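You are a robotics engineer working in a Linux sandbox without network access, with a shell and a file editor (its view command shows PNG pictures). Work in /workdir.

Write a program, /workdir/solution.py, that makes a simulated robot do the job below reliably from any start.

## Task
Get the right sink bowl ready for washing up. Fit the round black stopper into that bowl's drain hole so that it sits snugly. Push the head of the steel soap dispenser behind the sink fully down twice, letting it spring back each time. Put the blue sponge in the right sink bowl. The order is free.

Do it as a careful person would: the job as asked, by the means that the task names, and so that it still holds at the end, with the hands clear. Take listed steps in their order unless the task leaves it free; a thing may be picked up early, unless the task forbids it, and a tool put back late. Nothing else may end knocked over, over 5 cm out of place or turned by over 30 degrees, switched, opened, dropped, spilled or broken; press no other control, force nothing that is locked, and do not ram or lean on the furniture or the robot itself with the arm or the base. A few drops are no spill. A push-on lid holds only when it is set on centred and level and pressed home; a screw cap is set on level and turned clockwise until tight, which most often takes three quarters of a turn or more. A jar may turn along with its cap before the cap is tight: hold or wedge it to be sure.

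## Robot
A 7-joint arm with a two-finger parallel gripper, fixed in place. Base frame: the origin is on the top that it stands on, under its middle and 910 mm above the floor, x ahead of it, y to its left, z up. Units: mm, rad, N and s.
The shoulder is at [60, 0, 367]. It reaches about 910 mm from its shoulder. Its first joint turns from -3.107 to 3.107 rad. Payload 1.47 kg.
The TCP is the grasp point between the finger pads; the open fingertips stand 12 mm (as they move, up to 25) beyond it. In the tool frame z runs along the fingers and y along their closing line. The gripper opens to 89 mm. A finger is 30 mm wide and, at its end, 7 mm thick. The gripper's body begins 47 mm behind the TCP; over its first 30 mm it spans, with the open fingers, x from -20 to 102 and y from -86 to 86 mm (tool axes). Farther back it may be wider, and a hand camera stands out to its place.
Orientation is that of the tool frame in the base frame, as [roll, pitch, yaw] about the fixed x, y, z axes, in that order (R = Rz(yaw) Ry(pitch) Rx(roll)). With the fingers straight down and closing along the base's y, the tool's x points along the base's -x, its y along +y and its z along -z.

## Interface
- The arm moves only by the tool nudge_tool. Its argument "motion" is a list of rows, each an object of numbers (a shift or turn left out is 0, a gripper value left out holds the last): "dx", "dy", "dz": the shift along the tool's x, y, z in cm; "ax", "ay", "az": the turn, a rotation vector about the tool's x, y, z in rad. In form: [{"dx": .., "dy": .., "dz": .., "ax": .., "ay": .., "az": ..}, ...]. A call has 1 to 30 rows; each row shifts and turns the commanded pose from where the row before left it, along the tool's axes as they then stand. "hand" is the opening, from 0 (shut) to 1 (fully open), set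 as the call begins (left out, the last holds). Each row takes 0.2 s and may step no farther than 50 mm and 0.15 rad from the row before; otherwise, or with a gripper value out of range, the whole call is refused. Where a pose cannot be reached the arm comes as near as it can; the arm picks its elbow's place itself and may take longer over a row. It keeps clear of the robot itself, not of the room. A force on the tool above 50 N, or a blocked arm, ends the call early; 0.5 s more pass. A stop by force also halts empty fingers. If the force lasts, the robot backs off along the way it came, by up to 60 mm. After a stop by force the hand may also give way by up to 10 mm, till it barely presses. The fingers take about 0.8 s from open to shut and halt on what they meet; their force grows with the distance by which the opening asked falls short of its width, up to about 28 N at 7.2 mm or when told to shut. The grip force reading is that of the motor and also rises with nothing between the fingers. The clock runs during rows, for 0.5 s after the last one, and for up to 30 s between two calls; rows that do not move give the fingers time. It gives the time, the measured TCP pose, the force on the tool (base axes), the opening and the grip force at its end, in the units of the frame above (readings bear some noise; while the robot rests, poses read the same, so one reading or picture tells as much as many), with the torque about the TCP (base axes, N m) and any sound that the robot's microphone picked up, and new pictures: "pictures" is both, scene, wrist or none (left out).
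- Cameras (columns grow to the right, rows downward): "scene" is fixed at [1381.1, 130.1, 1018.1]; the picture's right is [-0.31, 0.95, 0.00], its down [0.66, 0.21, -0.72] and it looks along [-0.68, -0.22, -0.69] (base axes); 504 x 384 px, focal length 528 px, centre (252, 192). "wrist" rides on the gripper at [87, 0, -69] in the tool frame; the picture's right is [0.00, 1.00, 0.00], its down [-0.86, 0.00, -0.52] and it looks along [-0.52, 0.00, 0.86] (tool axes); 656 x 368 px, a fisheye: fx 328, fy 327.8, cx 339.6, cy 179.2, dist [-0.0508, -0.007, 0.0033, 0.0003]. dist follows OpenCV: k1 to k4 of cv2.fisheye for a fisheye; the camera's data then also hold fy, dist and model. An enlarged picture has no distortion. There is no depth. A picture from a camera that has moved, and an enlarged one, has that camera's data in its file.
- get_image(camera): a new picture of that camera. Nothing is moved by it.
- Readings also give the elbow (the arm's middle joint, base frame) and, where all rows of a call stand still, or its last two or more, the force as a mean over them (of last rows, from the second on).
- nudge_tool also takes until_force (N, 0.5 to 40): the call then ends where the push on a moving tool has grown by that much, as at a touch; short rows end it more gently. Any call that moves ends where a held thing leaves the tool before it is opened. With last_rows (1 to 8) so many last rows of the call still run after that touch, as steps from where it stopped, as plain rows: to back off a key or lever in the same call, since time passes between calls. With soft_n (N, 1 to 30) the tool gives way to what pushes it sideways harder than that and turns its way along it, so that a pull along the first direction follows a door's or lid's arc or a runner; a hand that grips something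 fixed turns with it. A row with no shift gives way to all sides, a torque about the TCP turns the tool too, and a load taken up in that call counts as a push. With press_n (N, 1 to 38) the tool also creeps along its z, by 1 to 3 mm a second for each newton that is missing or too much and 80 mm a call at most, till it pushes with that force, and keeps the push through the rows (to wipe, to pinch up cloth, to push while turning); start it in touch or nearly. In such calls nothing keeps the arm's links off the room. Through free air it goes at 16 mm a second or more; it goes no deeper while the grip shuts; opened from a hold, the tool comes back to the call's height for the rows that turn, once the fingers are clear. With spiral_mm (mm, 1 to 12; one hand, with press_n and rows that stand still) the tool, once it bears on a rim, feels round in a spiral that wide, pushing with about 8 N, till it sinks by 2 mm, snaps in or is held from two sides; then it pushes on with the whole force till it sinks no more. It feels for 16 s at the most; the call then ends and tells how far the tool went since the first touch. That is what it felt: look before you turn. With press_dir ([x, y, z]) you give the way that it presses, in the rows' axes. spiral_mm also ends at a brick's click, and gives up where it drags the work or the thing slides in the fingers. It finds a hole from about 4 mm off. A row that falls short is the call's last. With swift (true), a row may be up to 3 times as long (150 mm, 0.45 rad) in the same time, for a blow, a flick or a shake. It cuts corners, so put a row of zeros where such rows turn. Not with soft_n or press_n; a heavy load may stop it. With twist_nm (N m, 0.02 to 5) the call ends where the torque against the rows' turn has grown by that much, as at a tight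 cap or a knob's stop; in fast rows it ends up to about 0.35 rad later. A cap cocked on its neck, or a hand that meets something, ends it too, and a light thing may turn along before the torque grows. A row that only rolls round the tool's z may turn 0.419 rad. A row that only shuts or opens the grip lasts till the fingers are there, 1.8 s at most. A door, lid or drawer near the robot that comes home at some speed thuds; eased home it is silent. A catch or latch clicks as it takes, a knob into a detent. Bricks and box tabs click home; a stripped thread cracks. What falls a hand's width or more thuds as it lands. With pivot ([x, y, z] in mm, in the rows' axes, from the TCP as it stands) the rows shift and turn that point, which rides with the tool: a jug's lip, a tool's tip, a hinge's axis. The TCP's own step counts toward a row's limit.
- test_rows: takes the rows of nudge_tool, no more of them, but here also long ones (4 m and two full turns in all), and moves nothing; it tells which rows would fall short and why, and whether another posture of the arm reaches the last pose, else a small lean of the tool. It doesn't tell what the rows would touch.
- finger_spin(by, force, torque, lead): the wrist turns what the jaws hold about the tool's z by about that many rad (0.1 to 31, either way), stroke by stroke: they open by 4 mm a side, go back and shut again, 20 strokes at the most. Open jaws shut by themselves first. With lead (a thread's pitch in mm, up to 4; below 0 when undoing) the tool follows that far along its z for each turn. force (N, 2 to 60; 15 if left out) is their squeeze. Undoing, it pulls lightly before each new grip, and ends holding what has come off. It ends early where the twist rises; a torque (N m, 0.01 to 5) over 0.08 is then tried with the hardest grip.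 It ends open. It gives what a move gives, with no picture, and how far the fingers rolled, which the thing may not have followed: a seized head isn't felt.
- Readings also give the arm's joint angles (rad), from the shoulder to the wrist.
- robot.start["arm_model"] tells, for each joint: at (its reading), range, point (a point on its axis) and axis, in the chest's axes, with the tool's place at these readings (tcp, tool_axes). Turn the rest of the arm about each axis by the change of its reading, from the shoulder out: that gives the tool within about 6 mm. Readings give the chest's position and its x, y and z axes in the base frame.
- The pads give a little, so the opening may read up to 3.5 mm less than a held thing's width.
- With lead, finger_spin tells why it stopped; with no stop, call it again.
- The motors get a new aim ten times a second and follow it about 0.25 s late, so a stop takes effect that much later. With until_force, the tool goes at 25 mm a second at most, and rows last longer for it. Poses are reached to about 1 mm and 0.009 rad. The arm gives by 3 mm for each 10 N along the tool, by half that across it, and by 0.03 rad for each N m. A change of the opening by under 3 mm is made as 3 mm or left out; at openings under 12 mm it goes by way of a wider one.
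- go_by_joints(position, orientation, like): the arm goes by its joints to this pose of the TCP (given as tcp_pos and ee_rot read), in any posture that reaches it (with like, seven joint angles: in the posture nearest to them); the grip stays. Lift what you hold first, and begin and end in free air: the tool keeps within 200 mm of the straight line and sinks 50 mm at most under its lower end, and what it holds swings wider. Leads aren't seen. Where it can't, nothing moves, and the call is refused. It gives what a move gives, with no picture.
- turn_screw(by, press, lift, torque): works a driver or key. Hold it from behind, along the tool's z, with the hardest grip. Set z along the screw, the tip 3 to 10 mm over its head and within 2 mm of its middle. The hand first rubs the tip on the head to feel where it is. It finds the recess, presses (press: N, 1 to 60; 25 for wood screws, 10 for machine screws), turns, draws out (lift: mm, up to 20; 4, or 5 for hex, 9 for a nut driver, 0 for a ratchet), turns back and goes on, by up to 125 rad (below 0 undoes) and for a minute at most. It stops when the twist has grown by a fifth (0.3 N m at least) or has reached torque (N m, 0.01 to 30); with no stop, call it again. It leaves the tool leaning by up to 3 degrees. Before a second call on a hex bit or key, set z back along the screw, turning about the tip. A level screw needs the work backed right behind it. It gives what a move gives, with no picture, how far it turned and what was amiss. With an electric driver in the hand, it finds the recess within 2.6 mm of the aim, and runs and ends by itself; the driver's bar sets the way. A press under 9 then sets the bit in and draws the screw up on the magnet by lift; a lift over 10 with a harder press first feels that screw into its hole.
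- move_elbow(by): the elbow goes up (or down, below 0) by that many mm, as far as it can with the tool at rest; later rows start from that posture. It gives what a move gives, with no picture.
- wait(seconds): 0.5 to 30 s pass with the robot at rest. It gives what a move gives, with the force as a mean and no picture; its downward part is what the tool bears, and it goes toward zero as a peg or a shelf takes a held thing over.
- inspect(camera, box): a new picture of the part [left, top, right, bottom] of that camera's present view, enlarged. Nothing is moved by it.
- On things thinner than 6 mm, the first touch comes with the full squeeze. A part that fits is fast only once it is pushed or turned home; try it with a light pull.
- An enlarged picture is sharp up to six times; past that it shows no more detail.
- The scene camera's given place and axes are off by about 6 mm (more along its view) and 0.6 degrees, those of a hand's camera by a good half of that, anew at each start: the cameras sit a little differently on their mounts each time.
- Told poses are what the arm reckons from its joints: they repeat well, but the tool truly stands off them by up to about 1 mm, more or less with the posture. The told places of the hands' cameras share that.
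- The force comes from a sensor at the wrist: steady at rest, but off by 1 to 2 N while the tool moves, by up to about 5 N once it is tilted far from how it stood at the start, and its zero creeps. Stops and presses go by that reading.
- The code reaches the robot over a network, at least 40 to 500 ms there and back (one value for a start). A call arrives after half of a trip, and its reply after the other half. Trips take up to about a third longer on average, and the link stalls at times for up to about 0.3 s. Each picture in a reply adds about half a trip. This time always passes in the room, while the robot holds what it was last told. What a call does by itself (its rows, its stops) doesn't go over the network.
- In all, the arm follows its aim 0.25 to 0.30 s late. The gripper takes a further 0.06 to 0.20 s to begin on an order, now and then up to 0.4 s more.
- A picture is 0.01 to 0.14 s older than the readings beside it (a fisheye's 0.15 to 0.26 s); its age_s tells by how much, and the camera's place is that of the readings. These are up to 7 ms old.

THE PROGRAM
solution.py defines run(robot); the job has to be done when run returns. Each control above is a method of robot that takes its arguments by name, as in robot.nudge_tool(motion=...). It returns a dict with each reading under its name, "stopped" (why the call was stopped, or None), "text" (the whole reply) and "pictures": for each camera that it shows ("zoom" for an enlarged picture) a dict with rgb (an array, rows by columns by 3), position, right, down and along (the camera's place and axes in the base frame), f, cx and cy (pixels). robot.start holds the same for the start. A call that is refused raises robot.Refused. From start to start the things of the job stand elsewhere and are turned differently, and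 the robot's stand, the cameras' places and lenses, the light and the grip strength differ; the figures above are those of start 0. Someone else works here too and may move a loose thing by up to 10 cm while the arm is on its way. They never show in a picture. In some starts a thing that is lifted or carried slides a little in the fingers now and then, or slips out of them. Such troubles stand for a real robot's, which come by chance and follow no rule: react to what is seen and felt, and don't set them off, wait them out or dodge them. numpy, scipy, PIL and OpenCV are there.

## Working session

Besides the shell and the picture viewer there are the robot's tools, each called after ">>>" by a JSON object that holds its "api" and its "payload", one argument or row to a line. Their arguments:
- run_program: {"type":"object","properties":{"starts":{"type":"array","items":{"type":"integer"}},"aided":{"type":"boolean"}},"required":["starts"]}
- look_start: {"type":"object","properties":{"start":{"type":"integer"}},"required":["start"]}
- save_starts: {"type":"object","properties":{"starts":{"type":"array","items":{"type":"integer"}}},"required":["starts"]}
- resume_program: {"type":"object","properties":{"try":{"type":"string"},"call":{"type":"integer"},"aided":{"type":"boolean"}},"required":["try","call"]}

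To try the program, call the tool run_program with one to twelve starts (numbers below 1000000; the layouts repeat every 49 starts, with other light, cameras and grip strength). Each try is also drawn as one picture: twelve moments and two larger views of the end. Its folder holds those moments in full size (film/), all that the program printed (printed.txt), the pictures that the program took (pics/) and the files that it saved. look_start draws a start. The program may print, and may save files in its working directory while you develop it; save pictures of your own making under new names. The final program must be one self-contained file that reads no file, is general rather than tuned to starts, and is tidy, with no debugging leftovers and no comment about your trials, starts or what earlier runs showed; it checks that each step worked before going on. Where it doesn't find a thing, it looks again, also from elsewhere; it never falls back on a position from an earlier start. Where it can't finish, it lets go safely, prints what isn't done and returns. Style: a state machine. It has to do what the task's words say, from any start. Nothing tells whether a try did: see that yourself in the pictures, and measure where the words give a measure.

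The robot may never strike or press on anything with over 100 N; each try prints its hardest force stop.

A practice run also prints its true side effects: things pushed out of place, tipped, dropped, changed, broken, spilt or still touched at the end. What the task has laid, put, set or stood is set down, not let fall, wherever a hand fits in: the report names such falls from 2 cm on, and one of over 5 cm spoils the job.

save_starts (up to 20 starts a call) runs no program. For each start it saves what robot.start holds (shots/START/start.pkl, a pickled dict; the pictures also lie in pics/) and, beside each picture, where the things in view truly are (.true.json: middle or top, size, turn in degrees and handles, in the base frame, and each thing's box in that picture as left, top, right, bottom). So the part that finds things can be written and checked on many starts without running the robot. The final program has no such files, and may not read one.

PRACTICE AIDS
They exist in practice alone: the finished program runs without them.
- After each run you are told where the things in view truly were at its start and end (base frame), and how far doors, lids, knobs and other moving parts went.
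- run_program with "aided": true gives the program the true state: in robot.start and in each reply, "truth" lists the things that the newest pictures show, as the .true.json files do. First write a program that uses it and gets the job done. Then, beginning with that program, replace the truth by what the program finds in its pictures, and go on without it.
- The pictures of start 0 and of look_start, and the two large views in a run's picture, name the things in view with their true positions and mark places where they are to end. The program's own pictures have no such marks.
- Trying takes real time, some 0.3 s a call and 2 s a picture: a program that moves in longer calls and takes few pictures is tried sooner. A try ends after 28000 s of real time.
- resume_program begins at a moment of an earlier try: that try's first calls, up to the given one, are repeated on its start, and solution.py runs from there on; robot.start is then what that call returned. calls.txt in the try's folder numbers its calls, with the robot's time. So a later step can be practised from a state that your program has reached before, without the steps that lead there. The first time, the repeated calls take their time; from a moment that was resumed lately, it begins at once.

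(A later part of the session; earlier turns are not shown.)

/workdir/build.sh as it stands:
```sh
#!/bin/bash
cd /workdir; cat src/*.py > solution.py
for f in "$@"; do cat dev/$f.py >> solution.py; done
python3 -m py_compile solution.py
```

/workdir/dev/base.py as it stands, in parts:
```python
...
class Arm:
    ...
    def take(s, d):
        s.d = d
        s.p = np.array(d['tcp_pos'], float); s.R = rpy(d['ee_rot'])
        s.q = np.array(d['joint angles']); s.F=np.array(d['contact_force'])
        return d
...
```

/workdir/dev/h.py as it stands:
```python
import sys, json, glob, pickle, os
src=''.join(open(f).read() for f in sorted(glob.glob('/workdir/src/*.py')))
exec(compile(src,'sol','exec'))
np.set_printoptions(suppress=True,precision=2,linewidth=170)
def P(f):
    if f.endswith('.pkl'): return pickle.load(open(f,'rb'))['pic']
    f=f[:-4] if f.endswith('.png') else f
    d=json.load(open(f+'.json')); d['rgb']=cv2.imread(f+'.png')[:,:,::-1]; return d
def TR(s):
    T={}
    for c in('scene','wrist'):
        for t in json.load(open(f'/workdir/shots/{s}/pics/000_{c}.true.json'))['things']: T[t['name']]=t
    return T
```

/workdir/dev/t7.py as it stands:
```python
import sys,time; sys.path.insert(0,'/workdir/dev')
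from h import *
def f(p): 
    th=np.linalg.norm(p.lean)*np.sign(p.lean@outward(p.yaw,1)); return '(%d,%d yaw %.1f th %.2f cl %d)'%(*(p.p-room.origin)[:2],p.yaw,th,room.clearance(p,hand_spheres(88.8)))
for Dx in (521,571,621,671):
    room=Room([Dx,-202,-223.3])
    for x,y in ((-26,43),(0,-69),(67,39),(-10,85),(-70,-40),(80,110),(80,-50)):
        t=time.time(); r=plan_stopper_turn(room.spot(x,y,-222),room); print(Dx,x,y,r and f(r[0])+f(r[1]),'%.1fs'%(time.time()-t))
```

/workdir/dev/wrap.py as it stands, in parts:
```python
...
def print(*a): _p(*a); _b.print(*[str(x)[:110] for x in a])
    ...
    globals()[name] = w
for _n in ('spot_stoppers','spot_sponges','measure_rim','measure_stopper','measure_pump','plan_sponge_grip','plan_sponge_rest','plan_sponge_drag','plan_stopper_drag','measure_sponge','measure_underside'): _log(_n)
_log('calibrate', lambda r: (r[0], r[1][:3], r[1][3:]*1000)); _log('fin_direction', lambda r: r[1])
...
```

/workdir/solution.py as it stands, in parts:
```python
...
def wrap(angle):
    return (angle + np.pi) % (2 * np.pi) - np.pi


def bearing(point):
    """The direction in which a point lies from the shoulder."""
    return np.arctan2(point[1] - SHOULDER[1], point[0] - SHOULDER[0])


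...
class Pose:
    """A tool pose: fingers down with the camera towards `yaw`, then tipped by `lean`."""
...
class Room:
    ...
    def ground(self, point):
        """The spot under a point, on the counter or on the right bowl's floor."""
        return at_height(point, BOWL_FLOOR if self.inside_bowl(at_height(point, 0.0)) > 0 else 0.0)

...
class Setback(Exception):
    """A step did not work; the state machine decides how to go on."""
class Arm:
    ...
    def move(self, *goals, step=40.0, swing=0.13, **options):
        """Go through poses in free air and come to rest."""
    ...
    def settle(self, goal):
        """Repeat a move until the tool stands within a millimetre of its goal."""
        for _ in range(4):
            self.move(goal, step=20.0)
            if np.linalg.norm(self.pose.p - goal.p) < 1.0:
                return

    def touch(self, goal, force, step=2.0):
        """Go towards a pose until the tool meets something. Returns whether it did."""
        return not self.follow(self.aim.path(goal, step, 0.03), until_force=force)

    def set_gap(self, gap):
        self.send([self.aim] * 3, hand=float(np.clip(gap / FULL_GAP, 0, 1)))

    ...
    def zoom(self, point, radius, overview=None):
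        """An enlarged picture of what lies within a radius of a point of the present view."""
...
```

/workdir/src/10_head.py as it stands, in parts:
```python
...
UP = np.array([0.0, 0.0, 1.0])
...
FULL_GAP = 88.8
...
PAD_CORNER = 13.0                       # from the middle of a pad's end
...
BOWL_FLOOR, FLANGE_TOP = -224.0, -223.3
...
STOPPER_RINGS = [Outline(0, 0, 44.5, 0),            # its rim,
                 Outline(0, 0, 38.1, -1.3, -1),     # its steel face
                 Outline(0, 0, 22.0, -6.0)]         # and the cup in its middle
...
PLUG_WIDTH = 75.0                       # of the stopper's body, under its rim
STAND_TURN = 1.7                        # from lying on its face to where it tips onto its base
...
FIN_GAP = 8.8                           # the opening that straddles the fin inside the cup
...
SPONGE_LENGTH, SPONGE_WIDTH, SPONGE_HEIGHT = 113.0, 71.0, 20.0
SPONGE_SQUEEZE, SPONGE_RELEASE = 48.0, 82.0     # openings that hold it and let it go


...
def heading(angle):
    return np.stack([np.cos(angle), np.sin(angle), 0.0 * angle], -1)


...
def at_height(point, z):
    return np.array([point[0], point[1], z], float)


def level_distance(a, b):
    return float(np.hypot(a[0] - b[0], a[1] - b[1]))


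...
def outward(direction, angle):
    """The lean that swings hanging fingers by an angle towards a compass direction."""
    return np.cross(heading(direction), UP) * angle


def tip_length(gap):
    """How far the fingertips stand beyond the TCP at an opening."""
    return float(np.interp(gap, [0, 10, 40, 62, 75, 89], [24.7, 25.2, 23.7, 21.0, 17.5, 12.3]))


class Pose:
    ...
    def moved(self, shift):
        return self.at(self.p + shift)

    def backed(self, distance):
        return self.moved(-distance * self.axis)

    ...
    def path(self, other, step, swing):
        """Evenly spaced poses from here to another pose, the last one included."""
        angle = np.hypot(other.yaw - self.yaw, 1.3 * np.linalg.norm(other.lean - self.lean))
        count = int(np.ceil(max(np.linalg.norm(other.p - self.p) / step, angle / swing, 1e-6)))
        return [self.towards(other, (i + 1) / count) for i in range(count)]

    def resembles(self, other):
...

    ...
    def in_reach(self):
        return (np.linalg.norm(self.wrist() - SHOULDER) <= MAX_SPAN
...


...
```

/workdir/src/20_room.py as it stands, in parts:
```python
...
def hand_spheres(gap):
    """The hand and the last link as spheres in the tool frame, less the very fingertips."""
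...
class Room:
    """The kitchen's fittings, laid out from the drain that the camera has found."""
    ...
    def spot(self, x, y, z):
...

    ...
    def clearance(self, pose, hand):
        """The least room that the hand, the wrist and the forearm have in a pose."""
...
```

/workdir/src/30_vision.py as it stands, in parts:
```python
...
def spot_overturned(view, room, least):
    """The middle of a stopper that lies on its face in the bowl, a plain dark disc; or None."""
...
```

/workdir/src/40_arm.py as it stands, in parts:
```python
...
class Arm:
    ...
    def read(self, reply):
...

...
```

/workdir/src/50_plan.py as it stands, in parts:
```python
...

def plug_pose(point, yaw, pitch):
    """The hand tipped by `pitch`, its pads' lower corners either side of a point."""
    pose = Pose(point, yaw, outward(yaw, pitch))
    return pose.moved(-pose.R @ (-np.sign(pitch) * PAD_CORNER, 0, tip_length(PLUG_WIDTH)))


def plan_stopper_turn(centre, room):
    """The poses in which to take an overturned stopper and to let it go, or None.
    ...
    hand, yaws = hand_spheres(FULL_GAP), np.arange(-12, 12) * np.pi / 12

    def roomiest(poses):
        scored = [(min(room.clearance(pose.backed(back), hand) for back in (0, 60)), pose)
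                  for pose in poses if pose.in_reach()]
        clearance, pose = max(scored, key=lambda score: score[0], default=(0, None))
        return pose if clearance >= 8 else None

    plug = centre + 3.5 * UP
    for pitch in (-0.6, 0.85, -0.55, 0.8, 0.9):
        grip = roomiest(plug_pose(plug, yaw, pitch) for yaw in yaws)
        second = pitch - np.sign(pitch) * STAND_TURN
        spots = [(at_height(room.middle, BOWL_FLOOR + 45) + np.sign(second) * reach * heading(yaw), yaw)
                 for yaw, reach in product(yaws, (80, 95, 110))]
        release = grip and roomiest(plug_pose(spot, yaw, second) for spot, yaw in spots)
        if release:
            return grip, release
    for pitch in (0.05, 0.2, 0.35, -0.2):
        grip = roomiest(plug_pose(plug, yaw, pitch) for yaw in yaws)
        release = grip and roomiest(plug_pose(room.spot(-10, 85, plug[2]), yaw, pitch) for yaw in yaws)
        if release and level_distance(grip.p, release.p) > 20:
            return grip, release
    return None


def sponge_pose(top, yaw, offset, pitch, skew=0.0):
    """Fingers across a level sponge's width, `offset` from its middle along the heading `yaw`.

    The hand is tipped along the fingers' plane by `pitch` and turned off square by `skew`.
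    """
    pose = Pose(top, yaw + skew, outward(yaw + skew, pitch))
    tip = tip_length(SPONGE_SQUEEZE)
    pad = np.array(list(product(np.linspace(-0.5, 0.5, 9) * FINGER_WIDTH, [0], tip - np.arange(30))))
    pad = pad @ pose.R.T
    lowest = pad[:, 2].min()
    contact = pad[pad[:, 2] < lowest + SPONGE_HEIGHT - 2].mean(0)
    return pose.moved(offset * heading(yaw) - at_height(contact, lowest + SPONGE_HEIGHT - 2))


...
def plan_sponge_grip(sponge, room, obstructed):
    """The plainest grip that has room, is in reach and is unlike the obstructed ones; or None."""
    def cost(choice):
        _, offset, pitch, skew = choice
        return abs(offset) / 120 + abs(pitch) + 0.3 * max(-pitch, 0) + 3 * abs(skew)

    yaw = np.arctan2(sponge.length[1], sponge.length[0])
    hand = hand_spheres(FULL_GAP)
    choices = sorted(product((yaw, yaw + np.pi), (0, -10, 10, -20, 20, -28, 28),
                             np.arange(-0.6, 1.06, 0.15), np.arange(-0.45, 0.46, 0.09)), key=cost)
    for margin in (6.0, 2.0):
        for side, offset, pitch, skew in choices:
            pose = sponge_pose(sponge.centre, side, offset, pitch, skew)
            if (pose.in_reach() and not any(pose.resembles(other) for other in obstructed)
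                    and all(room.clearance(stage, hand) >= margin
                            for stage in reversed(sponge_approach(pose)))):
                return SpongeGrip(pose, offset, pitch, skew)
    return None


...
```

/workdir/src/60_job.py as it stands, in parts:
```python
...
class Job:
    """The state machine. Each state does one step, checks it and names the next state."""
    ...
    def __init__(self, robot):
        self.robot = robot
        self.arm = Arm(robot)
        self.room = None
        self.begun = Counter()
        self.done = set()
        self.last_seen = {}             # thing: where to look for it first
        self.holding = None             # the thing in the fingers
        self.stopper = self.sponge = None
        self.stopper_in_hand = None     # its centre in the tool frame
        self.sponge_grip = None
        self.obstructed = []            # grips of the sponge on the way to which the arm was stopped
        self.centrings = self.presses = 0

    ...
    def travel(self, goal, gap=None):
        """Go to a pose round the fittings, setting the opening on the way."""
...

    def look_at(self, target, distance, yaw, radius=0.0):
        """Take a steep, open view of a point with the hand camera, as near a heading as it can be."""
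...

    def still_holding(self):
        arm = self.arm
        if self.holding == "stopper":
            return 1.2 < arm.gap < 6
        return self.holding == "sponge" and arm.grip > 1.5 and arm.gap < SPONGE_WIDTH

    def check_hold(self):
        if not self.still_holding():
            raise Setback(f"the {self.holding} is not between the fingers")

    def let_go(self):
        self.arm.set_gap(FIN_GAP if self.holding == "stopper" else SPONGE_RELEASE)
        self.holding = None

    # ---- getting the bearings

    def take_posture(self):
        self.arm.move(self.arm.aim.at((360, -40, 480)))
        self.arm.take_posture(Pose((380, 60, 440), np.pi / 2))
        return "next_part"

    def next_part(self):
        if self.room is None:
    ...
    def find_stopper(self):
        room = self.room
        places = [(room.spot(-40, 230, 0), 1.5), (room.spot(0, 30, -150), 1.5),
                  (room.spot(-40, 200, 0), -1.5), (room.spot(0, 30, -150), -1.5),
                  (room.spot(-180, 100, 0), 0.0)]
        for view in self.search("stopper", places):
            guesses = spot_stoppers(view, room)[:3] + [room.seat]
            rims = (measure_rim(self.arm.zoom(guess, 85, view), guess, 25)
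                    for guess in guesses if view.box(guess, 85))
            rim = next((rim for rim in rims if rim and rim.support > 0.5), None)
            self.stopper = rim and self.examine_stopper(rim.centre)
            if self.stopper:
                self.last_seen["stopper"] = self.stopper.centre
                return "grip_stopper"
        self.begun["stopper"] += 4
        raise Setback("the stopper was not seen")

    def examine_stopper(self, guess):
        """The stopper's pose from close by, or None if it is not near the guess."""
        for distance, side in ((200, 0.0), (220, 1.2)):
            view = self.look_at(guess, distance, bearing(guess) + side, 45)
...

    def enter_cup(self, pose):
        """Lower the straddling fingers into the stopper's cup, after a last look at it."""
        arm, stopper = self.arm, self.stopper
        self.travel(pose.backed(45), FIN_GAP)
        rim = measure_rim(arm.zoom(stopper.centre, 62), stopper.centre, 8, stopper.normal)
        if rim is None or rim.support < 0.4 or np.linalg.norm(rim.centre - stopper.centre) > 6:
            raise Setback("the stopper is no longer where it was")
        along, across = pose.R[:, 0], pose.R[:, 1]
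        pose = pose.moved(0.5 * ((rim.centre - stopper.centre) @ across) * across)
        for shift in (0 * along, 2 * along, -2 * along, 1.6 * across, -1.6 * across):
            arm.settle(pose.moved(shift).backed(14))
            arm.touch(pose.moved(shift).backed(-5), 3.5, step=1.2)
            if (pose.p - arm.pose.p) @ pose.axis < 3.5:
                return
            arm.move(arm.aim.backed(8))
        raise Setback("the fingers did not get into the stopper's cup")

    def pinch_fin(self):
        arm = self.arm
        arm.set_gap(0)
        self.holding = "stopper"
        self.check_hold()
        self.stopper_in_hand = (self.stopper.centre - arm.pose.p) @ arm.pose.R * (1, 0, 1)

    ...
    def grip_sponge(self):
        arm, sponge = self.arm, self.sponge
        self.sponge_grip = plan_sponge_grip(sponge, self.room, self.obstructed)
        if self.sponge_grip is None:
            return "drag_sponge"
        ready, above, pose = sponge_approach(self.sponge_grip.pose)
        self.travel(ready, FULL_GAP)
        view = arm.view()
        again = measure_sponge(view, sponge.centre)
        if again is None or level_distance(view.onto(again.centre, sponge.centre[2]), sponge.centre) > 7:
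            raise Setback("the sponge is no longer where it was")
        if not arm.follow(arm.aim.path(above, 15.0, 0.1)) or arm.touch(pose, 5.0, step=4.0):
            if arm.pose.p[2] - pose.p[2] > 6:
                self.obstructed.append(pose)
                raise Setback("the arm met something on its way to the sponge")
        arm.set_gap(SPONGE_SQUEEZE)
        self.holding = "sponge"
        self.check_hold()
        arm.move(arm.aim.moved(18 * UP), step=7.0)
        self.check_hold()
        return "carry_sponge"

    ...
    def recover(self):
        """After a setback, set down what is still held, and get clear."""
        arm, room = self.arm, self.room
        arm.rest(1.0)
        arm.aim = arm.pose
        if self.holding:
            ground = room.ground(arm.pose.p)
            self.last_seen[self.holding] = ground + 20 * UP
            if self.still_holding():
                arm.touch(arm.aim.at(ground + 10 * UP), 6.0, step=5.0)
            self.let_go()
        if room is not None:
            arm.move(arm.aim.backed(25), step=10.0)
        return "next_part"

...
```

```bash
cd /workdir; cat > dev/t8.py <<'E'
import sys,time; sys.path.insert(0,'/workdir/dev')
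from h import *
hand, yaws = hand_spheres(FULL_GAP), np.arange(-12, 12) * np.pi / 12
def best(poses):
    sc=[(min(room.clearance(p.backed(b),hand) for b in (0,60)),p) for p in poses if p.in_reach()]
    c,p=max(sc,key=lambda s:s[0],default=(-99,None)); return '%d(%.1f)'%(c,p.yaw if p else 0)
for Dx in (521,571,621):
    room=Room([Dx,-202,-223.3])
    for x,y in ((-26,43),(0,-69),(67,39),(-10,100),(-60,90)):
        print(Dx,x,y,[ (th,best(plug_pose(room.spot(x,y,-218.5),yaw,th) for yaw in yaws)) for th in (-0.6,-0.5,0.7,0.8,0.9)])
    for reach in (100,115,130):
        print('  rel',reach,[(th,best(plug_pose(at_height(room.middle,BOWL_FLOOR+45)+np.sign(th)*reach*heading(yaw),yaw,th) for yaw in yaws)) for th in (-1.0,-0.9,1.0,1.1,1.2)])
E
python3 dev/t8.py | tr -d "'"
```

```text
521 -26 43 [(-0.6, 15(-0.8)), (-0.5, 20(-1.3)), (0.7, -6(-2.6)), (0.8, -31(-2.6)), (0.9, -57(1.3))]
521 0 -69 [(-0.6, 15(1.0)), (-0.5, 20(1.3)), (0.7, 18(-2.1)), (0.8, 6(-2.1)), (0.9, -16(-2.1))]
521 67 39 [(-0.6, 11(-2.1)), (-0.5, 20(-2.4)), (0.7, -10(0.8)), (0.8, -20(-0.3)), (0.9, -40(-0.5))]
521 -10 100 [(-0.6, 15(-1.6)), (-0.5, 20(-1.6)), (0.7, 18(1.8)), (0.8, -7(1.8)), (0.9, -36(1.8))]
521 -60 90 [(-0.6, 15(-1.3)), (-0.5, 20(-1.0)), (0.7, 18(2.1)), (0.8, 4(2.1)), (0.9, -20(2.1))]
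  rel 100 [(-1.0, -10(-1.0)), (-0.9, 20(-0.8)), (1.0, -10(2.1)), (1.1, -36(-0.5)), (1.2, -48(-1.0))]
  rel 115 [(-1.0, 9(-0.8)), (-0.9, 20(-1.0)), (1.0, 1(2.1)), (1.1, -23(-2.6)), (1.2, -37(-1.0))]
  rel 130 [(-1.0, 9(-1.0)), (-0.9, 20(-1.8)), (1.0, 14(2.1)), (1.1, -9(-2.6)), (1.2, -28(-1.0))]
571 -26 43 [(-0.6, 7(0.5)), (-0.5, 20(-1.3)), (0.7, -32(-2.4)), (0.8, -54(1.3)), (0.9, -57(1.3))]
571 0 -69 [(-0.6, 15(1.0)), (-0.5, 20(1.3)), (0.7, 18(-1.8)), (0.8, 0(-1.6)), (0.9, -18(-1.6))]
571 67 39 [(-0.6, 11(-2.1)), (-0.5, 20(-2.4)), (0.7, -12(1.0)), (0.8, -34(1.0)), (0.9, -47(-0.3))]
571 -10 100 [(-0.6, 15(-1.6)), (-0.5, 20(-1.6)), (0.7, 18(1.8)), (0.8, -14(1.6)), (0.9, -42(1.3))]
571 -60 90 [(-0.6, 15(-1.3)), (-0.5, 20(-1.0)), (0.7, 18(2.1)), (0.8, -16(1.8)), (0.9, -50(1.6))]
  rel 100 [(-1.0, -24(-1.8)), (-0.9, 10(0.8)), (1.0, -22(-0.5)), (1.1, -36(-0.5)), (1.2, -52(-1.0))]
  rel 115 [(-1.0, -10(0.8)), (-0.9, 20(0.5)), (1.0, -10(-2.4)), (1.1, -28(-0.5)), (1.2, -41(-1.0))]
  rel 130 [(-1.0, 0(-1.8)), (-0.9, 20(-1.8)), (1.0, 0(1.3)), (1.1, -19(-1.3)), (1.2, -31(-1.0))]
621 -26 43 [(-0.6, -8(-1.6)), (-0.5, 13(-1.6)), (0.7, -33(1.3)), (0.8, -54(1.3)), (0.9, -81(-0.5))]
621 0 -69 [(-0.6, 15(1.6)), (-0.5, 20(1.3)), (0.7, 17(-1.6)), (0.8, -2(-1.6)), (0.9, -18(-1.6))]
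621 67 39 [(-0.6, 3(-2.4)), (-0.5, 20(-2.4)), (0.7, -18(0.8)), (0.8, -38(0.8)), (0.9, -47(-0.3))]
621 -10 100 [(-0.6, 15(-1.6)), (-0.5, 20(-1.6)), (0.7, -12(1.3)), (0.8, -24(1.3)), (0.9, -46(1.3))]
621 -60 90 [(-0.6, 15(-1.3)), (-0.5, 20(-1.0)), (0.7, 12(1.8)), (0.8, -33(1.6)), (0.9, -71(1.3))]
  rel 100 [(-1.0, -27(1.8)), (-0.9, 1(-1.8)), (1.0, -27(-1.3)), (1.1, -38(-0.5)), (1.2, -53(-0.5))]
  rel 115 [(-1.0, -14(1.8)), (-0.9, 13(-1.8)), (1.0, -14(-1.3)), (1.1, -33(1.0)), (1.2, -44(-1.0))]
  rel 130 [(-1.0, -2(1.8)), (-0.9, 19(-1.8)), (1.0, -2(-1.3)), (1.1, -19(-1.3)), (1.2, -34(-1.0))]
```

```bash
cd /workdir; python3 - <<'E'
p='src/50_plan.py'; s=open(p).read()
s=s.replace("room.clearance(pose.backed(back), hand) for back in (0, 60))","room.clearance(pose.moved(rise * UP), hand) for rise in (0, 100, 200))")
s=s.replace("(80, 95, 110)","(100, 115, 130)").replace("(-0.6, 0.85, -0.55, 0.8, 0.9)","(0.85, -0.6, 0.75, -0.55)")
open(p,'w').write(s)
E
python3 dev/t7.py
```

```text
521 -26 43 (-26,43 yaw -1.0 th -0.60 cl 15)(-27,145 yaw 1.8 th 1.10 cl 26) 0.1s
521 0 -69 (2,-65 yaw -2.1 th 0.85 cl 16)(-78,76 yaw -0.5 th -0.85 cl 26) 0.1s
521 67 39 (67,39 yaw -2.4 th -0.60 cl 15)(-27,145 yaw 1.8 th 1.10 cl 26) 0.1s
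521 -10 85 (-10,85 yaw -1.6 th -0.60 cl 15)(-27,145 yaw 1.8 th 1.10 cl 26) 0.1s
521 -70 -40 (-66,-37 yaw -2.6 th 0.85 cl 16)(-78,76 yaw -0.5 th -0.85 cl 26) 0.1s
521 80 110 (77,106 yaw 1.0 th 0.85 cl 16)(-78,76 yaw -0.5 th -0.85 cl 26) 0.1s
521 80 -50 (77,-46 yaw -1.0 th 0.85 cl 16)(-78,76 yaw -0.5 th -0.85 cl 26) 0.1s
571 -26 43 (-26,43 yaw -1.3 th -0.60 cl 14)(4,-91 yaw -1.6 th 1.10 cl 26) 0.1s
571 0 -69 (0,-64 yaw -1.6 th 0.85 cl 16)(4,124 yaw -1.6 th -0.85 cl 26) 0.1s
571 67 39 (67,39 yaw -2.4 th -0.60 cl 15)(4,-91 yaw -1.6 th 1.10 cl 26) 0.1s
571 -10 85 (-10,85 yaw -1.6 th -0.60 cl 15)(4,-91 yaw -1.6 th 1.10 cl 26) 0.1s
571 -70 -40 (-66,-36 yaw -2.4 th 0.85 cl 16)(4,124 yaw -1.6 th -0.85 cl 26) 0.1s
571 80 110 (77,106 yaw 1.0 th 0.85 cl 16)(4,124 yaw -1.6 th -0.85 cl 26) 0.1s
571 80 -50 (77,-46 yaw -1.0 th 0.85 cl 13)(4,124 yaw -1.6 th -0.85 cl 26) 0.1s
621 -26 43 (-26,44 yaw -1.6 th -0.55 cl 9)(119,-1 yaw -0.3 th 1.15 cl 14) 0.1s
621 0 -69 (0,-64 yaw -1.6 th 0.85 cl 16)(4,154 yaw -1.6 th -0.85 cl 26) 0.0s
621 67 39 (67,39 yaw -2.4 th -0.60 cl 14)(4,-91 yaw -1.6 th 1.10 cl 20) 0.1s
621 -10 85 (-10,85 yaw -1.6 th -0.60 cl 15)(4,-91 yaw -1.6 th 1.10 cl 20) 0.1s
621 -70 -40 (-70,-40 yaw 0.8 th -0.60 cl 15)(4,-91 yaw -1.6 th 1.10 cl 20) 0.1s
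621 80 110 (80,110 yaw -2.4 th -0.60 cl 15)(4,-91 yaw -1.6 th 1.10 cl 20) 0.1s
621 80 -50 None 0.0s
671 -26 43 (-36,36 yaw -2.6 th 0.05 cl 20)(-20,78 yaw -2.6 th 0.05 cl 20) 0.1s
671 0 -69 None 0.0s
671 67 39 None 0.0s
671 -10 85 None 0.2s
671 -70 -40 (-73,-45 yaw -2.1 th 0.35 cl 16)(-8,90 yaw 1.3 th 0.35 cl 11) 0.1s
671 80 110 None 0.0s
671 80 -50 None 0.0s
```

```bash
cd /workdir; python3 - <<'E'
p='src/50_plan.py'; s=open(p).read()
s=s.replace('''    hand, yaws = hand_spheres(FULL_GAP), np.arange(-12, 12) * np.pi / 12
''','''    hand = hand_spheres(FULL_GAP)
    yaws = bearing(centre) + np.outer((-1, 1), np.arange(0.7, 2.4, 0.2)).ravel()
''')
open(p,'w').write(s)
p='src/60_job.py'; s=open(p).read()
s=s.replace('''                return "grip_stopper"
        self.begun["stopper"] += 4
''','''                return "grip_stopper"
            self.overturned = self.examine_overturned(spot_overturned(view, room, 0.3))
            if self.overturned is not None:
                self.last_seen["stopper"] = self.overturned
                return "turn_stopper"
        self.begun["stopper"] += 4
''')
s=s.replace('''    def enter_cup(self, pose):''','''    def examine_overturned(self, guess):
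        """The middle of a stopper that lies on its face near a guess, from close by, or None."""
        if guess is None:
            return None
        view = self.look_at(guess, 260, np.pi / 2, 45)
        return spot_overturned(self.arm.zoom(guess, 72, view), self.room, 0.55)

    def turn_stopper(self):
        """Stand a stopper that lies on its face on its edge, and let it tip onto its base."""
        arm, plan = self.arm, plan_stopper_turn(self.overturned, self.room)
        if plan is None:
            raise Setback("there is no room to turn the stopper over")
        grip, release = plan
        self.travel(grip.moved(30 * UP), FULL_GAP)
        arm.settle(grip.moved(20 * UP))
        if arm.touch(grip, 4.0) and arm.pose.p[2] - grip.p[2] > 5:
            raise Setback("the fingers did not get round the stopper")
        arm.set_gap(PLUG_WIDTH - 12)
        if arm.gap < PLUG_WIDTH - 8:
            raise Setback("the stopper is not between the fingers")
        upright = Pose(at_height(self.room.middle, BOWL_FLOOR + 110), grip.yaw)
        arm.move(arm.aim.moved(50 * UP), upright, Pose(upright.p, release.yaw), release.moved(25 * UP),
                 step=15.0, swing=0.1)
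        arm.touch(release.moved(-12 * UP), 3.0)
        arm.set_gap(FULL_GAP)
        arm.move(arm.aim.moved(20 * UP).backed(15), arm.aim.moved(100 * UP), step=8.0)
        self.last_seen["stopper"] = self.room.ground(release.p)
        return "next_part"

    def enter_cup(self, pose):''')
s=s.replace('''        self.stopper = self.sponge = None
''','''        self.stopper = self.overturned = self.sponge = None
''')
open(p,'w').write(s)
p='dev/wrap.py'; s=open(p).read()
s=s.replace("'measure_underside')","'spot_overturned','plan_stopper_turn')")
open(p,'w').write(s)
E
cat > dev/res.py <<'E'

# ---- resume with the calibration of an earlier try
import re as _re
def _tp(self):
    line = _RES
    v = [float(x) for x in _re.findall(r'-?\d+\.?\d*', line.split('[[')[1])]
    self.room = Room(v[:3]); self.arm.mount = np.r_[v[3:6], np.array(v[6:9]) / 1000]
    return 'next_part'
Job.take_posture = _tp
Job.PARTS = {"stopper": ("find_stopper", 5)}
E
cat > resb.sh <<'E'
#!/bin/bash
cd /workdir; r=$1; shift; ./build.sh wrap res "$@"; echo "_RES = '$(grep -m1 calibrate runs/$r/log.txt)'" >> solution.py
E
chmod +x resb.sh; ./resb.sh 016_start66; tail -1 solution.py
```

```text
_RES = '     calibrate #19 [[ 572.1 -202.4 -223.4] [-4.1  2.7 -2.8] [ 1.6 -2.7 -0.7]]'
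```

>>> {"api": "resume_program", "payload": {
  "try": "016_start66",
  "call": 66,
  "aided": true
}}

```text
start 66: the program ran to its end; ended at 177 s after 50 calls; force stops 0; side effects: none; picture: runs/018_start66/film.png
truly, at the start (base frame, mm): sink stopper middle [660.0, 60.0, 9.0], turned -73.0 degrees; disposer mouth top [571.0, -202.0, -238.0], turned -180.0 degrees; soap pump middle [585.0, -420.0, 81.0], slid to -0.0 (shut 0.0, open 14.0); scrub sponge middle [681.0, -392.0, 10.0]; right sink bowl top [577.0, -175.0, -224.0], turned -180.0 degrees; tap spout middle [773.0, -332.0, 315.0], turned to 0.0 degrees (shut -50.0, open 50.0); round trivet middle [277.0, -188.0, 3.0], turned -180.0 degrees
truly, at the end (base frame, mm): sink stopper middle [573.0, -203.0, -228.0], turned -153.0 degrees; disposer mouth top [571.0, -202.0, -238.0], turned -180.0 degrees; soap pump middle [585.0, -420.0, 81.0], slid to -0.0 (shut 0.0, open 14.0); scrub sponge middle [681.0, -392.0, 10.0]; right sink bowl top [577.0, -175.0, -224.0], turned -180.0 degrees; round trivet middle [277.0, -188.0, 3.0], turned -180.0 degrees; tap spout middle [773.0, -332.0, 315.0], turned to 0.0 degrees (shut -50.0, open 50.0); soap dish middle [443.0, -412.0, 10.0], turned -180.0 degrees; soap pump collar middle [569.0, -426.0, 49.0], turned to 0.0 degrees (shut 0.0, open 70.0); dirty mug middle [115.0, -200.0, 48.0], turned 35.0 degrees; disposer button middle [225.0, -380.0, 13.0], slid to -0.0 (shut 0.0, open 6.0)
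truly, parts that move: soap pump slides from 0 (shut) to 14 (open) mm: -0 at the start, -0 to -0 on the way, -0 at the end; tap spout turns from -50 (shut) to 50 (open) degrees: 0 at the start, 0 to 0 on the way, 0 at the end; soap pump collar turns from 0 (shut) to 70 (open) degrees: 0 at the start, 0 to 0 on the way, 0 at the end; tap heat knob turns from 0 (shut) to 60 (open) degrees: 0 at the start, 0 to 0 on the way, 0 at the end; disposer button slides from 0 (shut) to 6 (open) mm: -0 at the start, -0 to -0 on the way, -0 at the end; disposer plate turns from 0 (shut) to 360 (open) degrees: 0 at the start, 0 to 0 on the way, 0 at the end; right sink cupboard door turns from 0 (shut) to 100 (open) degrees: 0 at the start, 0 to 0 on the way, 0 at the end; dishwasher program dial turns from 0 (shut) to 240 (open) degrees: 0 at the start, 0 to 0 on the way, 0 at the end
grip_stopper: the stopper is no longer where it was
Not done: the soap pump was pressed home 0 of 2 times
Not done: the sponge is not set down in the right bowl
```

```bash
cd /workdir; cut -c1-190 runs/018_start66/log.txt | head -42
```

```text
== find_stopper t=0 #0
     TRUE stopper [545.0,-159.0,-216.0] 91.0 180
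     TRUE  sponge [681.0,-392.0,10.0] [[649,-445,13],[713,-444,13],[713,-338,13],[649,-338,18]]
     spot_stoppers #2 [[ 568.1 -183.4 -208.5]]
     measure_rim #3 Fit([ 570.7 -196.8 -231.1] [-0.23  0.29  0.93] [ 0.31  0.93 -0.22] 0.32)
     measure_rim #4 Fit([ 572.3 -206.5 -242.8] [-0.06  0.12  0.99] [ 0.84  0.55 -0.01] 0.41)
     spot_overturned #4 [ 545.4 -157.7 -221.9]
     spot_overturned #7 [ 546.1 -159.5 -221.9]
== turn_stopper t=95 #7
     plan_stopper_turn #7 [Pose([ 545.8 -158.7 -196.6] yaw -1.22 lean [0.56 0.21]) Pose([ 570.5 -293.6 -159.5] yaw -1.62 lean [-1.1   0.05])]
       #11 [546.2, -158.2, -196.6] F [-0.2, 0.4, 0.2] gap 75.3 27.6 hand=0.71 
     TRUE stopper [546.0,-158.0,-216.0] 91.0 180
     TRUE stopper [570.0,-304.0,-132.0] -12.0 86
     TRUE stopper [569.0,-313.0,-132.0] -22.0 83
     TRUE stopper [570.0,-313.0,-168.0] -22.0 83
       #15 [571.0, -294.4, -170.4] F [0.2, 0.2, -0.1] gap 88.8 0.1 hand=1.00 
     TRUE stopper [559.0,-268.0,-216.0] -173.0 0
== find_stopper t=124 #16
     spot_stoppers #18 [[ 560.1 -269.4 -208.5] [ 574.1 -209.4 -208.5]]
     measure_rim #19 Fit([ 558.6 -268.4 -212.3] [0.01 0.01 1.  ] [ 1.    0.   -0.01] 0.93)
     measure_rim #22 Fit([ 558.5 -267.5 -209.6] [0.01 0.   1.  ] [ 1.    0.   -0.01] 0.93)
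     fin_direction #22 4.04
     measure_stopper #22 Fit([ 559.4 -268.  -209.6] [0. 0. 1.] [-0.12  0.99 -0.  ] 0.93)
== grip_stopper t=132 #22
     TRUE stopper [497.0,-253.0,-216.0] -153.0 0
     TRUE stopper [485.0,-243.0,-214.0] -154.0 2
     TRUE stopper [480.0,-239.0,-214.0] -154.0 3
     measure_rim #25 Fit([ 559.3 -273.7 -207.7] [ 0.04 -0.04  1.  ] [ 1.    0.03 -0.03] 0.28)
grip_stopper: the stopper is no longer where it was
== recover t=137 #25
== find_stopper t=141 #27
     spot_stoppers #29 [[ 480.1 -241.4 -208.5]]
     measure_rim #30 Fit([ 480.8 -241.6 -210.6] [0.05 0.02 1.  ] [ 1.    0.07 -0.05] 0.88)
     measure_rim #33 Fit([ 479.9 -238.9 -208.4] [0.06 0.01 1.  ] [ 0.99  0.08 -0.06] 0.94)
     fin_direction #33 3.42
     measure_stopper #33 Fit([ 480.8 -239.4 -208.4] [0.06 0.01 1.  ] [-0.44  0.9   0.01] 0.94)
== grip_stopper t=148 #33
     measure_rim #36 Fit([ 480.7 -238.5 -206.3] [0.06 0.01 1.  ] [ 1.   -0.   -0.06] 0.67)
       #38 [482.5, -239.4, -193.7] F [-0.1, 0.3, 0.3] gap 8.4 0.0 until_force=3.50 stopped in row 13: the force on the tool chang
     TRUE stopper [481.0,-239.0,-214.0] -154.0 3
       #39 [482.6, -239.3, -193.8] F [0.0, 0.3, -0.2] gap 2.7 25.0 hand=0.00 
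     TRUE stopper [480.0,-239.0,-194.0] -154.0 3
```

```bash
cd /workdir; python3 - <<'E'
p='src/50_plan.py'; s=open(p).read()
s=s.replace('''def plug_pose(point, yaw, pitch):
    """The hand tipped by `pitch`, its pads' lower corners either side of a point."""
    pose = Pose(point, yaw, outward(yaw, pitch))
    return pose.moved(-pose.R @ (-np.sign(pitch) * PAD_CORNER, 0, tip_length(PLUG_WIDTH)))
''','''def plug_pose(point, yaw, pitch, first_pitch):
    """The hand tipped by `pitch`; the pads' corners that were lowest at first flank a point."""
    pose = Pose(point, yaw, outward(yaw, pitch))
    return pose.moved(-pose.R @ (-np.sign(first_pitch) * PAD_CORNER, 0, tip_length(PLUG_WIDTH)))
''')
a=s.index("    plug = centre + 3.5 * UP"); b=s.index("def sponge_pose(")
s=s[:a]+'''    plug = centre + 3.5 * UP
    standing = at_height(room.middle, BOWL_FLOOR + STOPPER_RINGS[0].radius)
    for pitch in (0.85, -0.6, 0.75, -0.55, 0.05, 0.2, 0.35, -0.2):
        if abs(pitch) > 0.5:
            second = pitch - np.sign(pitch) * STAND_TURN
            spots = [(standing + np.sign(second) * reach * heading(yaw), yaw)
                     for yaw, reach in product(yaws, (100, 115, 130))]
        else:
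            second, spots = pitch, [(room.spot(-10, 85, plug[2]), yaw) for yaw in yaws]
        grip = roomiest(plug_pose(plug, yaw, pitch, pitch) for yaw in yaws)
        release = grip and roomiest(plug_pose(spot, yaw, second, pitch) for spot, yaw in spots)
        if release and level_distance(grip.p, release.p) + 100 * abs(second - pitch) > 30:
            return grip, release
    return None


'''+s[b:]
s=s.replace(" + 100 * abs(second - pitch) > 30:"," > 30:") if False else s
s=s.replace("        if release and level_distance(grip.p, release.p) + 100 * abs(second - pitch) > 30:","        if release and not release.resembles(grip):")
open(p,'w').write(s)

p='src/10_head.py'; s=open(p).read()
s=s.replace('''SPONGE_SQUEEZE, SPONGE_RELEASE = 48.0, 82.0     # openings that hold it and let it go
''','''
# A way to hold a thing: the opening asked, the openings that show it is held, the one to let go.
Hold = namedtuple("Hold", "thing squeeze least most release")
FIN_HOLD = Hold("stopper", 0.0, 1.2, 6.0, FIN_GAP)
PLUG_HOLD = Hold("stopper", PLUG_WIDTH - 12, PLUG_WIDTH - 8, PLUG_WIDTH + 8, FULL_GAP)
SPONGE_HOLD = Hold("sponge", 48.0, 40.0, SPONGE_WIDTH, 82.0)
''')
open(p,'w').write(s)
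p='src/50_plan.py'; s=open(p).read()
s=s.replace("SPONGE_SQUEEZE","SPONGE_HOLD.squeeze").replace("SPONGE_RELEASE","SPONGE_HOLD.release")
open(p,'w').write(s)
p='src/60_job.py'; s=open(p).read()
a=s.index("    def still_holding"); b=s.index("    # ---- getting the bearings")
s=s[:a]+'''    def take(self, hold):
        self.arm.set_gap(hold.squeeze)
        self.hold = hold
        self.check_hold()

    def still_holding(self):
        return self.hold.least < self.arm.gap < self.hold.most and self.arm.grip > 1.5

    def check_hold(self):
        if not self.still_holding():
            raise Setback(f"the {self.hold.thing} is not between the fingers")

    def let_go(self):
        self.arm.set_gap(self.hold.release)
        self.hold = None

'''+s[b:]
s=s.replace("        self.holding = None             # the thing in the fingers\n","        self.hold = None                # on the thing in the fingers\n")
s=s.replace('''        arm.set_gap(PLUG_WIDTH - 12)
        if arm.gap < PLUG_WIDTH - 8:
            raise Setback("the stopper is not between the fingers")
''','''        self.take(PLUG_HOLD)
''').replace('''        arm.touch(release.moved(-12 * UP), 3.0)
        arm.set_gap(FULL_GAP)
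''','''        arm.touch(release.moved(-10 * UP), 3.0)
        self.let_go()
''').replace('''        arm.set_gap(0)
        self.holding = "stopper"
        self.check_hold()
''','''        self.take(FIN_HOLD)
''').replace('''        arm.set_gap(SPONGE_SQUEEZE)
        self.holding = "sponge"
        self.check_hold()
''','''        self.take(SPONGE_HOLD)
''').replace("SPONGE_SQUEEZE","SPONGE_HOLD.squeeze").replace("if self.holding:","if self.hold:").replace("self.last_seen[self.holding]","self.last_seen[self.hold.thing]")
open(p,'w').write(s)
E
grep -n "holding\b" src/60_job.py; python3 dev/t7.py | cut -c1-90 | sed -n '1,21p;22,28{/None/!p}'; ./resb.sh 016_start63
```

```text
80:    def still_holding(self):
84:        if not self.still_holding():
464:            if self.still_holding():
521 -26 43 (-26,43 yaw -1.1 th -0.60 cl 15)(27,134 yaw 1.3 th 1.10 cl 13) 0.1s
521 0 -69 (0,-69 yaw 1.4 th -0.60 cl 15)(25,135 yaw 1.4 th 1.10 cl 13) 0.1s
521 67 39 (67,39 yaw -2.0 th -0.60 cl 15)(22,-77 yaw -1.4 th 1.10 cl 12) 0.1s
521 -10 85 (-10,85 yaw -1.2 th -0.60 cl 15)(27,-76 yaw -1.4 th 1.10 cl 12) 0.1s
521 -70 -40 (-70,-40 yaw 0.3 th -0.60 cl 15)(28,134 yaw 1.3 th 1.10 cl 13) 0.1s
521 80 110 (80,110 yaw -2.1 th -0.60 cl 15)(29,134 yaw 1.3 th 1.10 cl 14) 0.1s
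521 80 -50 (80,-50 yaw 1.9 th -0.60 cl 8)(29,-76 yaw -1.3 th 1.10 cl 11) 0.1s
571 -26 43 (-26,43 yaw -1.2 th -0.60 cl 15)(0,-79 yaw -1.6 th 1.10 cl 10) 0.1s
571 0 -69 (0,-69 yaw 1.2 th -0.60 cl 15)(2,-79 yaw -1.6 th 1.10 cl 10) 0.1s
571 67 39 (67,39 yaw -2.2 th -0.60 cl 15)(3,-79 yaw -1.6 th 1.10 cl 10) 0.1s
571 -10 85 (-10,85 yaw -1.3 th -0.60 cl 15)(8,-79 yaw -1.5 th 1.10 cl 10) 0.1s
571 -70 -40 (-70,-40 yaw 0.2 th -0.60 cl 15)(0,-79 yaw -1.6 th 1.10 cl 10) 0.1s
571 80 110 (80,110 yaw -2.1 th -0.60 cl 15)(-5,-79 yaw -1.7 th 1.10 cl 11) 0.1s
571 80 -50 (80,-50 yaw 1.9 th -0.60 cl 10)(-10,-78 yaw -1.7 th 1.10 cl 11) 0.1s
621 -26 43 (-19,32 yaw -1.0 th 0.05 cl 20)(-3,74 yaw -1.0 th 0.05 cl 20) 0.1s
621 0 -69 (6,-58 yaw 1.0 th 0.05 cl 20)(-5,73 yaw -1.2 th 0.05 cl 20) 0.1s
621 67 39 (70,33 yaw -1.0 th 0.35 cl 20)(-9,91 yaw 1.4 th 0.35 cl 20) 0.1s
621 -10 85 None 0.2s
621 -70 -40 (-73,-45 yaw -2.2 th 0.35 cl 17)(-9,91 yaw 1.4 th 0.35 cl 20) 0.2s
621 80 110 None 0.1s
621 80 -50 None 0.0s
671 -26 43 (-19,33 yaw -1.0 th 0.05 cl 20)(-3,75 yaw -1.0 th 0.05 cl 20) 0.1s
671 -70 -40 (-73,-45 yaw -2.1 th 0.35 cl 18)(-8,90 yaw 1.3 th 0.35 cl 9) 0.1s
```

>>> {"api": "resume_program", "payload": {
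  "try": "016_start63",
  "call": 120,
  "aided": true
}}

```text
start 63: the program ran to its end; ended at 251 s after 53 calls; force stops 0; side effects: stopper was dropped, not set down; picture: runs/019_start63/film.png
truly, at the start (base frame, mm): sink stopper middle [388.0, 72.0, 9.0], turned -126.0 degrees; disposer mouth top [521.0, -202.0, -238.0], turned 180.0 degrees; soap pump middle [535.0, -421.0, 81.0], slid to -0.0 (shut 0.0, open 14.0); scrub sponge middle [631.0, -392.0, 10.0]; right sink bowl top [527.0, -176.0, -224.0], turned 180.0 degrees; tap spout middle [723.0, -332.0, 315.0], turned to 0.0 degrees (shut -50.0, open 50.0)
truly, at the end (base frame, mm): sink stopper middle [520.0, -201.0, -228.0], turned 141.0 degrees; disposer mouth top [521.0, -202.0, -238.0], turned 180.0 degrees; soap pump middle [535.0, -421.0, 81.0], slid to -0.0 (shut 0.0, open 14.0); scrub sponge middle [631.0, -392.0, 10.0]; right sink bowl top [527.0, -176.0, -224.0], turned 180.0 degrees; round trivet middle [226.0, -188.0, 3.0], turned 180.0 degrees; tap spout middle [723.0, -332.0, 315.0], turned to 0.0 degrees (shut -50.0, open 50.0); soap dish middle [392.0, -412.0, 10.0], turned 180.0 degrees; soap pump collar middle [519.0, -426.0, 49.0], turned to 0.0 degrees (shut 0.0, open 70.0); dirty mug middle [65.0, -200.0, 48.0], turned 35.0 degrees; disposer button middle [175.0, -380.0, 13.0], slid to -0.0 (shut 0.0, open 6.0)
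truly, parts that move: soap pump slides from 0 (shut) to 14 (open) mm: -0 at the start, -0 to -0 on the way, -0 at the end; tap spout turns from -50 (shut) to 50 (open) degrees: 0 at the start, 0 to 0 on the way, 0 at the end; tap lever turns from 0 (shut) to 30 (open) degrees: 0 at the start, 0 to 0 on the way, 0 at the end; soap pump collar turns from 0 (shut) to 70 (open) degrees: 0 at the start, 0 to 0 on the way, 0 at the end; tap heat knob turns from 0 (shut) to 60 (open) degrees: 0 at the start, 0 to 0 on the way, 0 at the end; disposer button slides from 0 (shut) to 6 (open) mm: -0 at the start, -0 to -0 on the way, -0 at the end; disposer plate turns from 0 (shut) to 360 (open) degrees: 0 at the start, 0 to 0 on the way, 0 at the end; right sink cupboard door turns from 0 (shut) to 100 (open) degrees: 0 at the start, 0 to 0 on the way, 0 at the end
turn_stopper: a move was cut short (stopped in row 2: the arm was blocked; the commanded pose is now the measu
recover: a move was cut short (stopped in row 3: the arm was blocked; the commanded pose is now the measured o
Not done: the soap pump was pressed home 0 of 2 times
Not done: the sponge is not set down in the right bowl
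```

```bash
cd /workdir; cut -c1-200 runs/019_start63/log.txt | grep -v -E "measure_rim|spot_stoppers|fin_dir" | head -56
```

```text
== find_stopper t=0 #0
     TRUE stopper [520.0,-271.0,-214.0] -162.0 177
     TRUE  sponge [631.0,-392.0,10.0] [[599,-445,13],[663,-445,13],[663,-339,13],[599,-339,18]]
     spot_overturned #5 [ 517.2 -274.1 -221.9]
     spot_overturned #8 [ 519.4 -273.3 -221.9]
== turn_stopper t=174 #8
     plan_stopper_turn #8 [Pose([ 518.9 -274.  -196.6] yaw 0.96 lean [-0.49  0.34]) Pose([ 546.1  -67.5 -183.1] yaw 1.36 lean [ 1.08 -0.23])]
       #12 [519.1, -274.1, -194.8] F [0.9, 0.7, 2.5] gap 74.9 28.0 hand=0.71 
     TRUE stopper [521.0,-271.0,-214.0] -162.0 177
     TRUE stopper [548.0,-64.0,-149.0] 173.0 94
     TRUE stopper [550.0,-50.0,-152.0] 163.0 86
       #15 [547.3, -65.8, -181.5] F [0.8, 0.3, -0.3] gap 74.9 28.0 until_force=3.00 stopped in row 15: the force on the tool chang
     TRUE stopper [551.0,-48.0,-175.0] 162.0 85
LEANT ['the forearm leant on something, up to 20 N'] [-0.942, 1.808, 0.588, 1.115, 0.274, 0.988, -2.461] [547.3, -65.8, -181.5]
       #16 [547.8, -66.9, -181.2] F [0.7, 0.2, 0.2] gap 88.4 0.1 hand=1.00 
     TRUE stopper [549.0,-82.0,-216.0] 142.0 0
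LEANT ['the forearm leant on something, up to 14 N'] [-0.941, 1.812, 0.588, 1.105, 0.272, 0.995, -2.461] [547.8, -66.9, -181.2]
       #17 [547.0, -67.7, -178.4] F [0.7, 0.1, 0.0] gap 88.4 0.2 stopped in row 2: the arm was blocked; the com
LEANT ['the forearm leant on something, up to 30 N'] [-0.949, 1.798, 0.588, 1.126, 0.274, 0.99, -2.461] [547.0, -67.7, -178.4]
turn_stopper: a move was cut short (stopped in row 2: the arm was blocked; the commanded pose is now the measured one)
== recover t=196 #17
LEANT ['the forearm leant on something, up to 5 N'] [-0.949, 1.798, 0.588, 1.126, 0.274, 0.99, -2.461] [547.0, -67.6, -178.4]
       #19 [546.0, -76.4, -172.5] F [0.9, -0.1, 0.1] gap 88.4 0.0 stopped in row 3: the arm was blocked; the com
LEANT ['the forearm leant on something, up to 19 N'] [-0.962, 1.782, 0.583, 1.131, 0.271, 1.005, -2.457] [546.0, -76.4, -172.5]
recover: a move was cut short (stopped in row 3: the arm was blocked; the commanded pose is now the measured one)
== find_stopper t=199 #19
LEANT ['the forearm leant on something, up to 10 N'] [-0.517, 0.726, 0.03, 1.972, -0.044, 0.447, -1.822] [525.2, -245.7, 28.3]
     spot_overturned #23 None
     spot_overturned #28 None
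     measure_stopper #34 Fit([ 548.   -82.7 -209. ] [0. 0. 1.] [ 0.63  0.78 -0.  ] 0.94)
== grip_stopper t=214 #34
       #36 [548.0, -83.2, -151.1] F [0.0, -0.1, -0.1] gap 8.8 0.2 hand=0.10 
       #41 [548.8, -83.1, -195.5] F [0.1, 0.1, -0.2] gap 8.8 0.0 until_force=3.50 stopped in row 14: the force on the tool chang
       #42 [548.8, -83.1, -195.6] F [-0.1, 0.1, -0.2] gap 2.9 24.9 hand=0.00 
     TRUE stopper [549.0,-82.0,-216.0] 141.0 0
     TRUE stopper [549.0,-82.0,-196.0] 141.0 0
== carry_stopper t=231 #43
     TRUE stopper [521.0,-202.0,-206.0] 141.0 0
== seat_stopper t=233 #44
     TRUE stopper [520.0,-201.0,-210.0] 141.0 0
       #46 [520.1, -202.4, -207.9] F [-0.1, -0.4, 0.4] gap 2.9 24.9 until_force=5.00 stopped in row 15: the force on the tool chang
     TRUE stopper [521.0,-201.0,-228.0] 141.0 0
== press_stopper t=238 #46
       #47 [519.3, -202.2, -208.0] F [-0.4, -0.1, 0.4] gap 2.9 25.0 until_force=16.00 stopped in row 9: the force on the tool change
     TRUE stopper [520.0,-201.0,-228.0] 141.0 0
       #48 [519.5, -202.3, -207.8] F [-0.6, 0.2, 2.4] gap 8.1 0.1 hand=0.10 
     TRUE stopper [520.0,-201.0,-229.0] 141.0 0
     TRUE stopper [520.0,-201.0,-228.0] 141.0 0
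== check_stopper t=243 #49
     measure_stopper #52 Fit([ 518.5 -202.5 -221.8] [0. 0. 1.] [ 0.63  0.78 -0.  ] 0.93)
== withdraw t=247 #52
Not done: the soap pump was pressed home 0 of 2 times
Not done: the sponge is not set down in the right bowl
```

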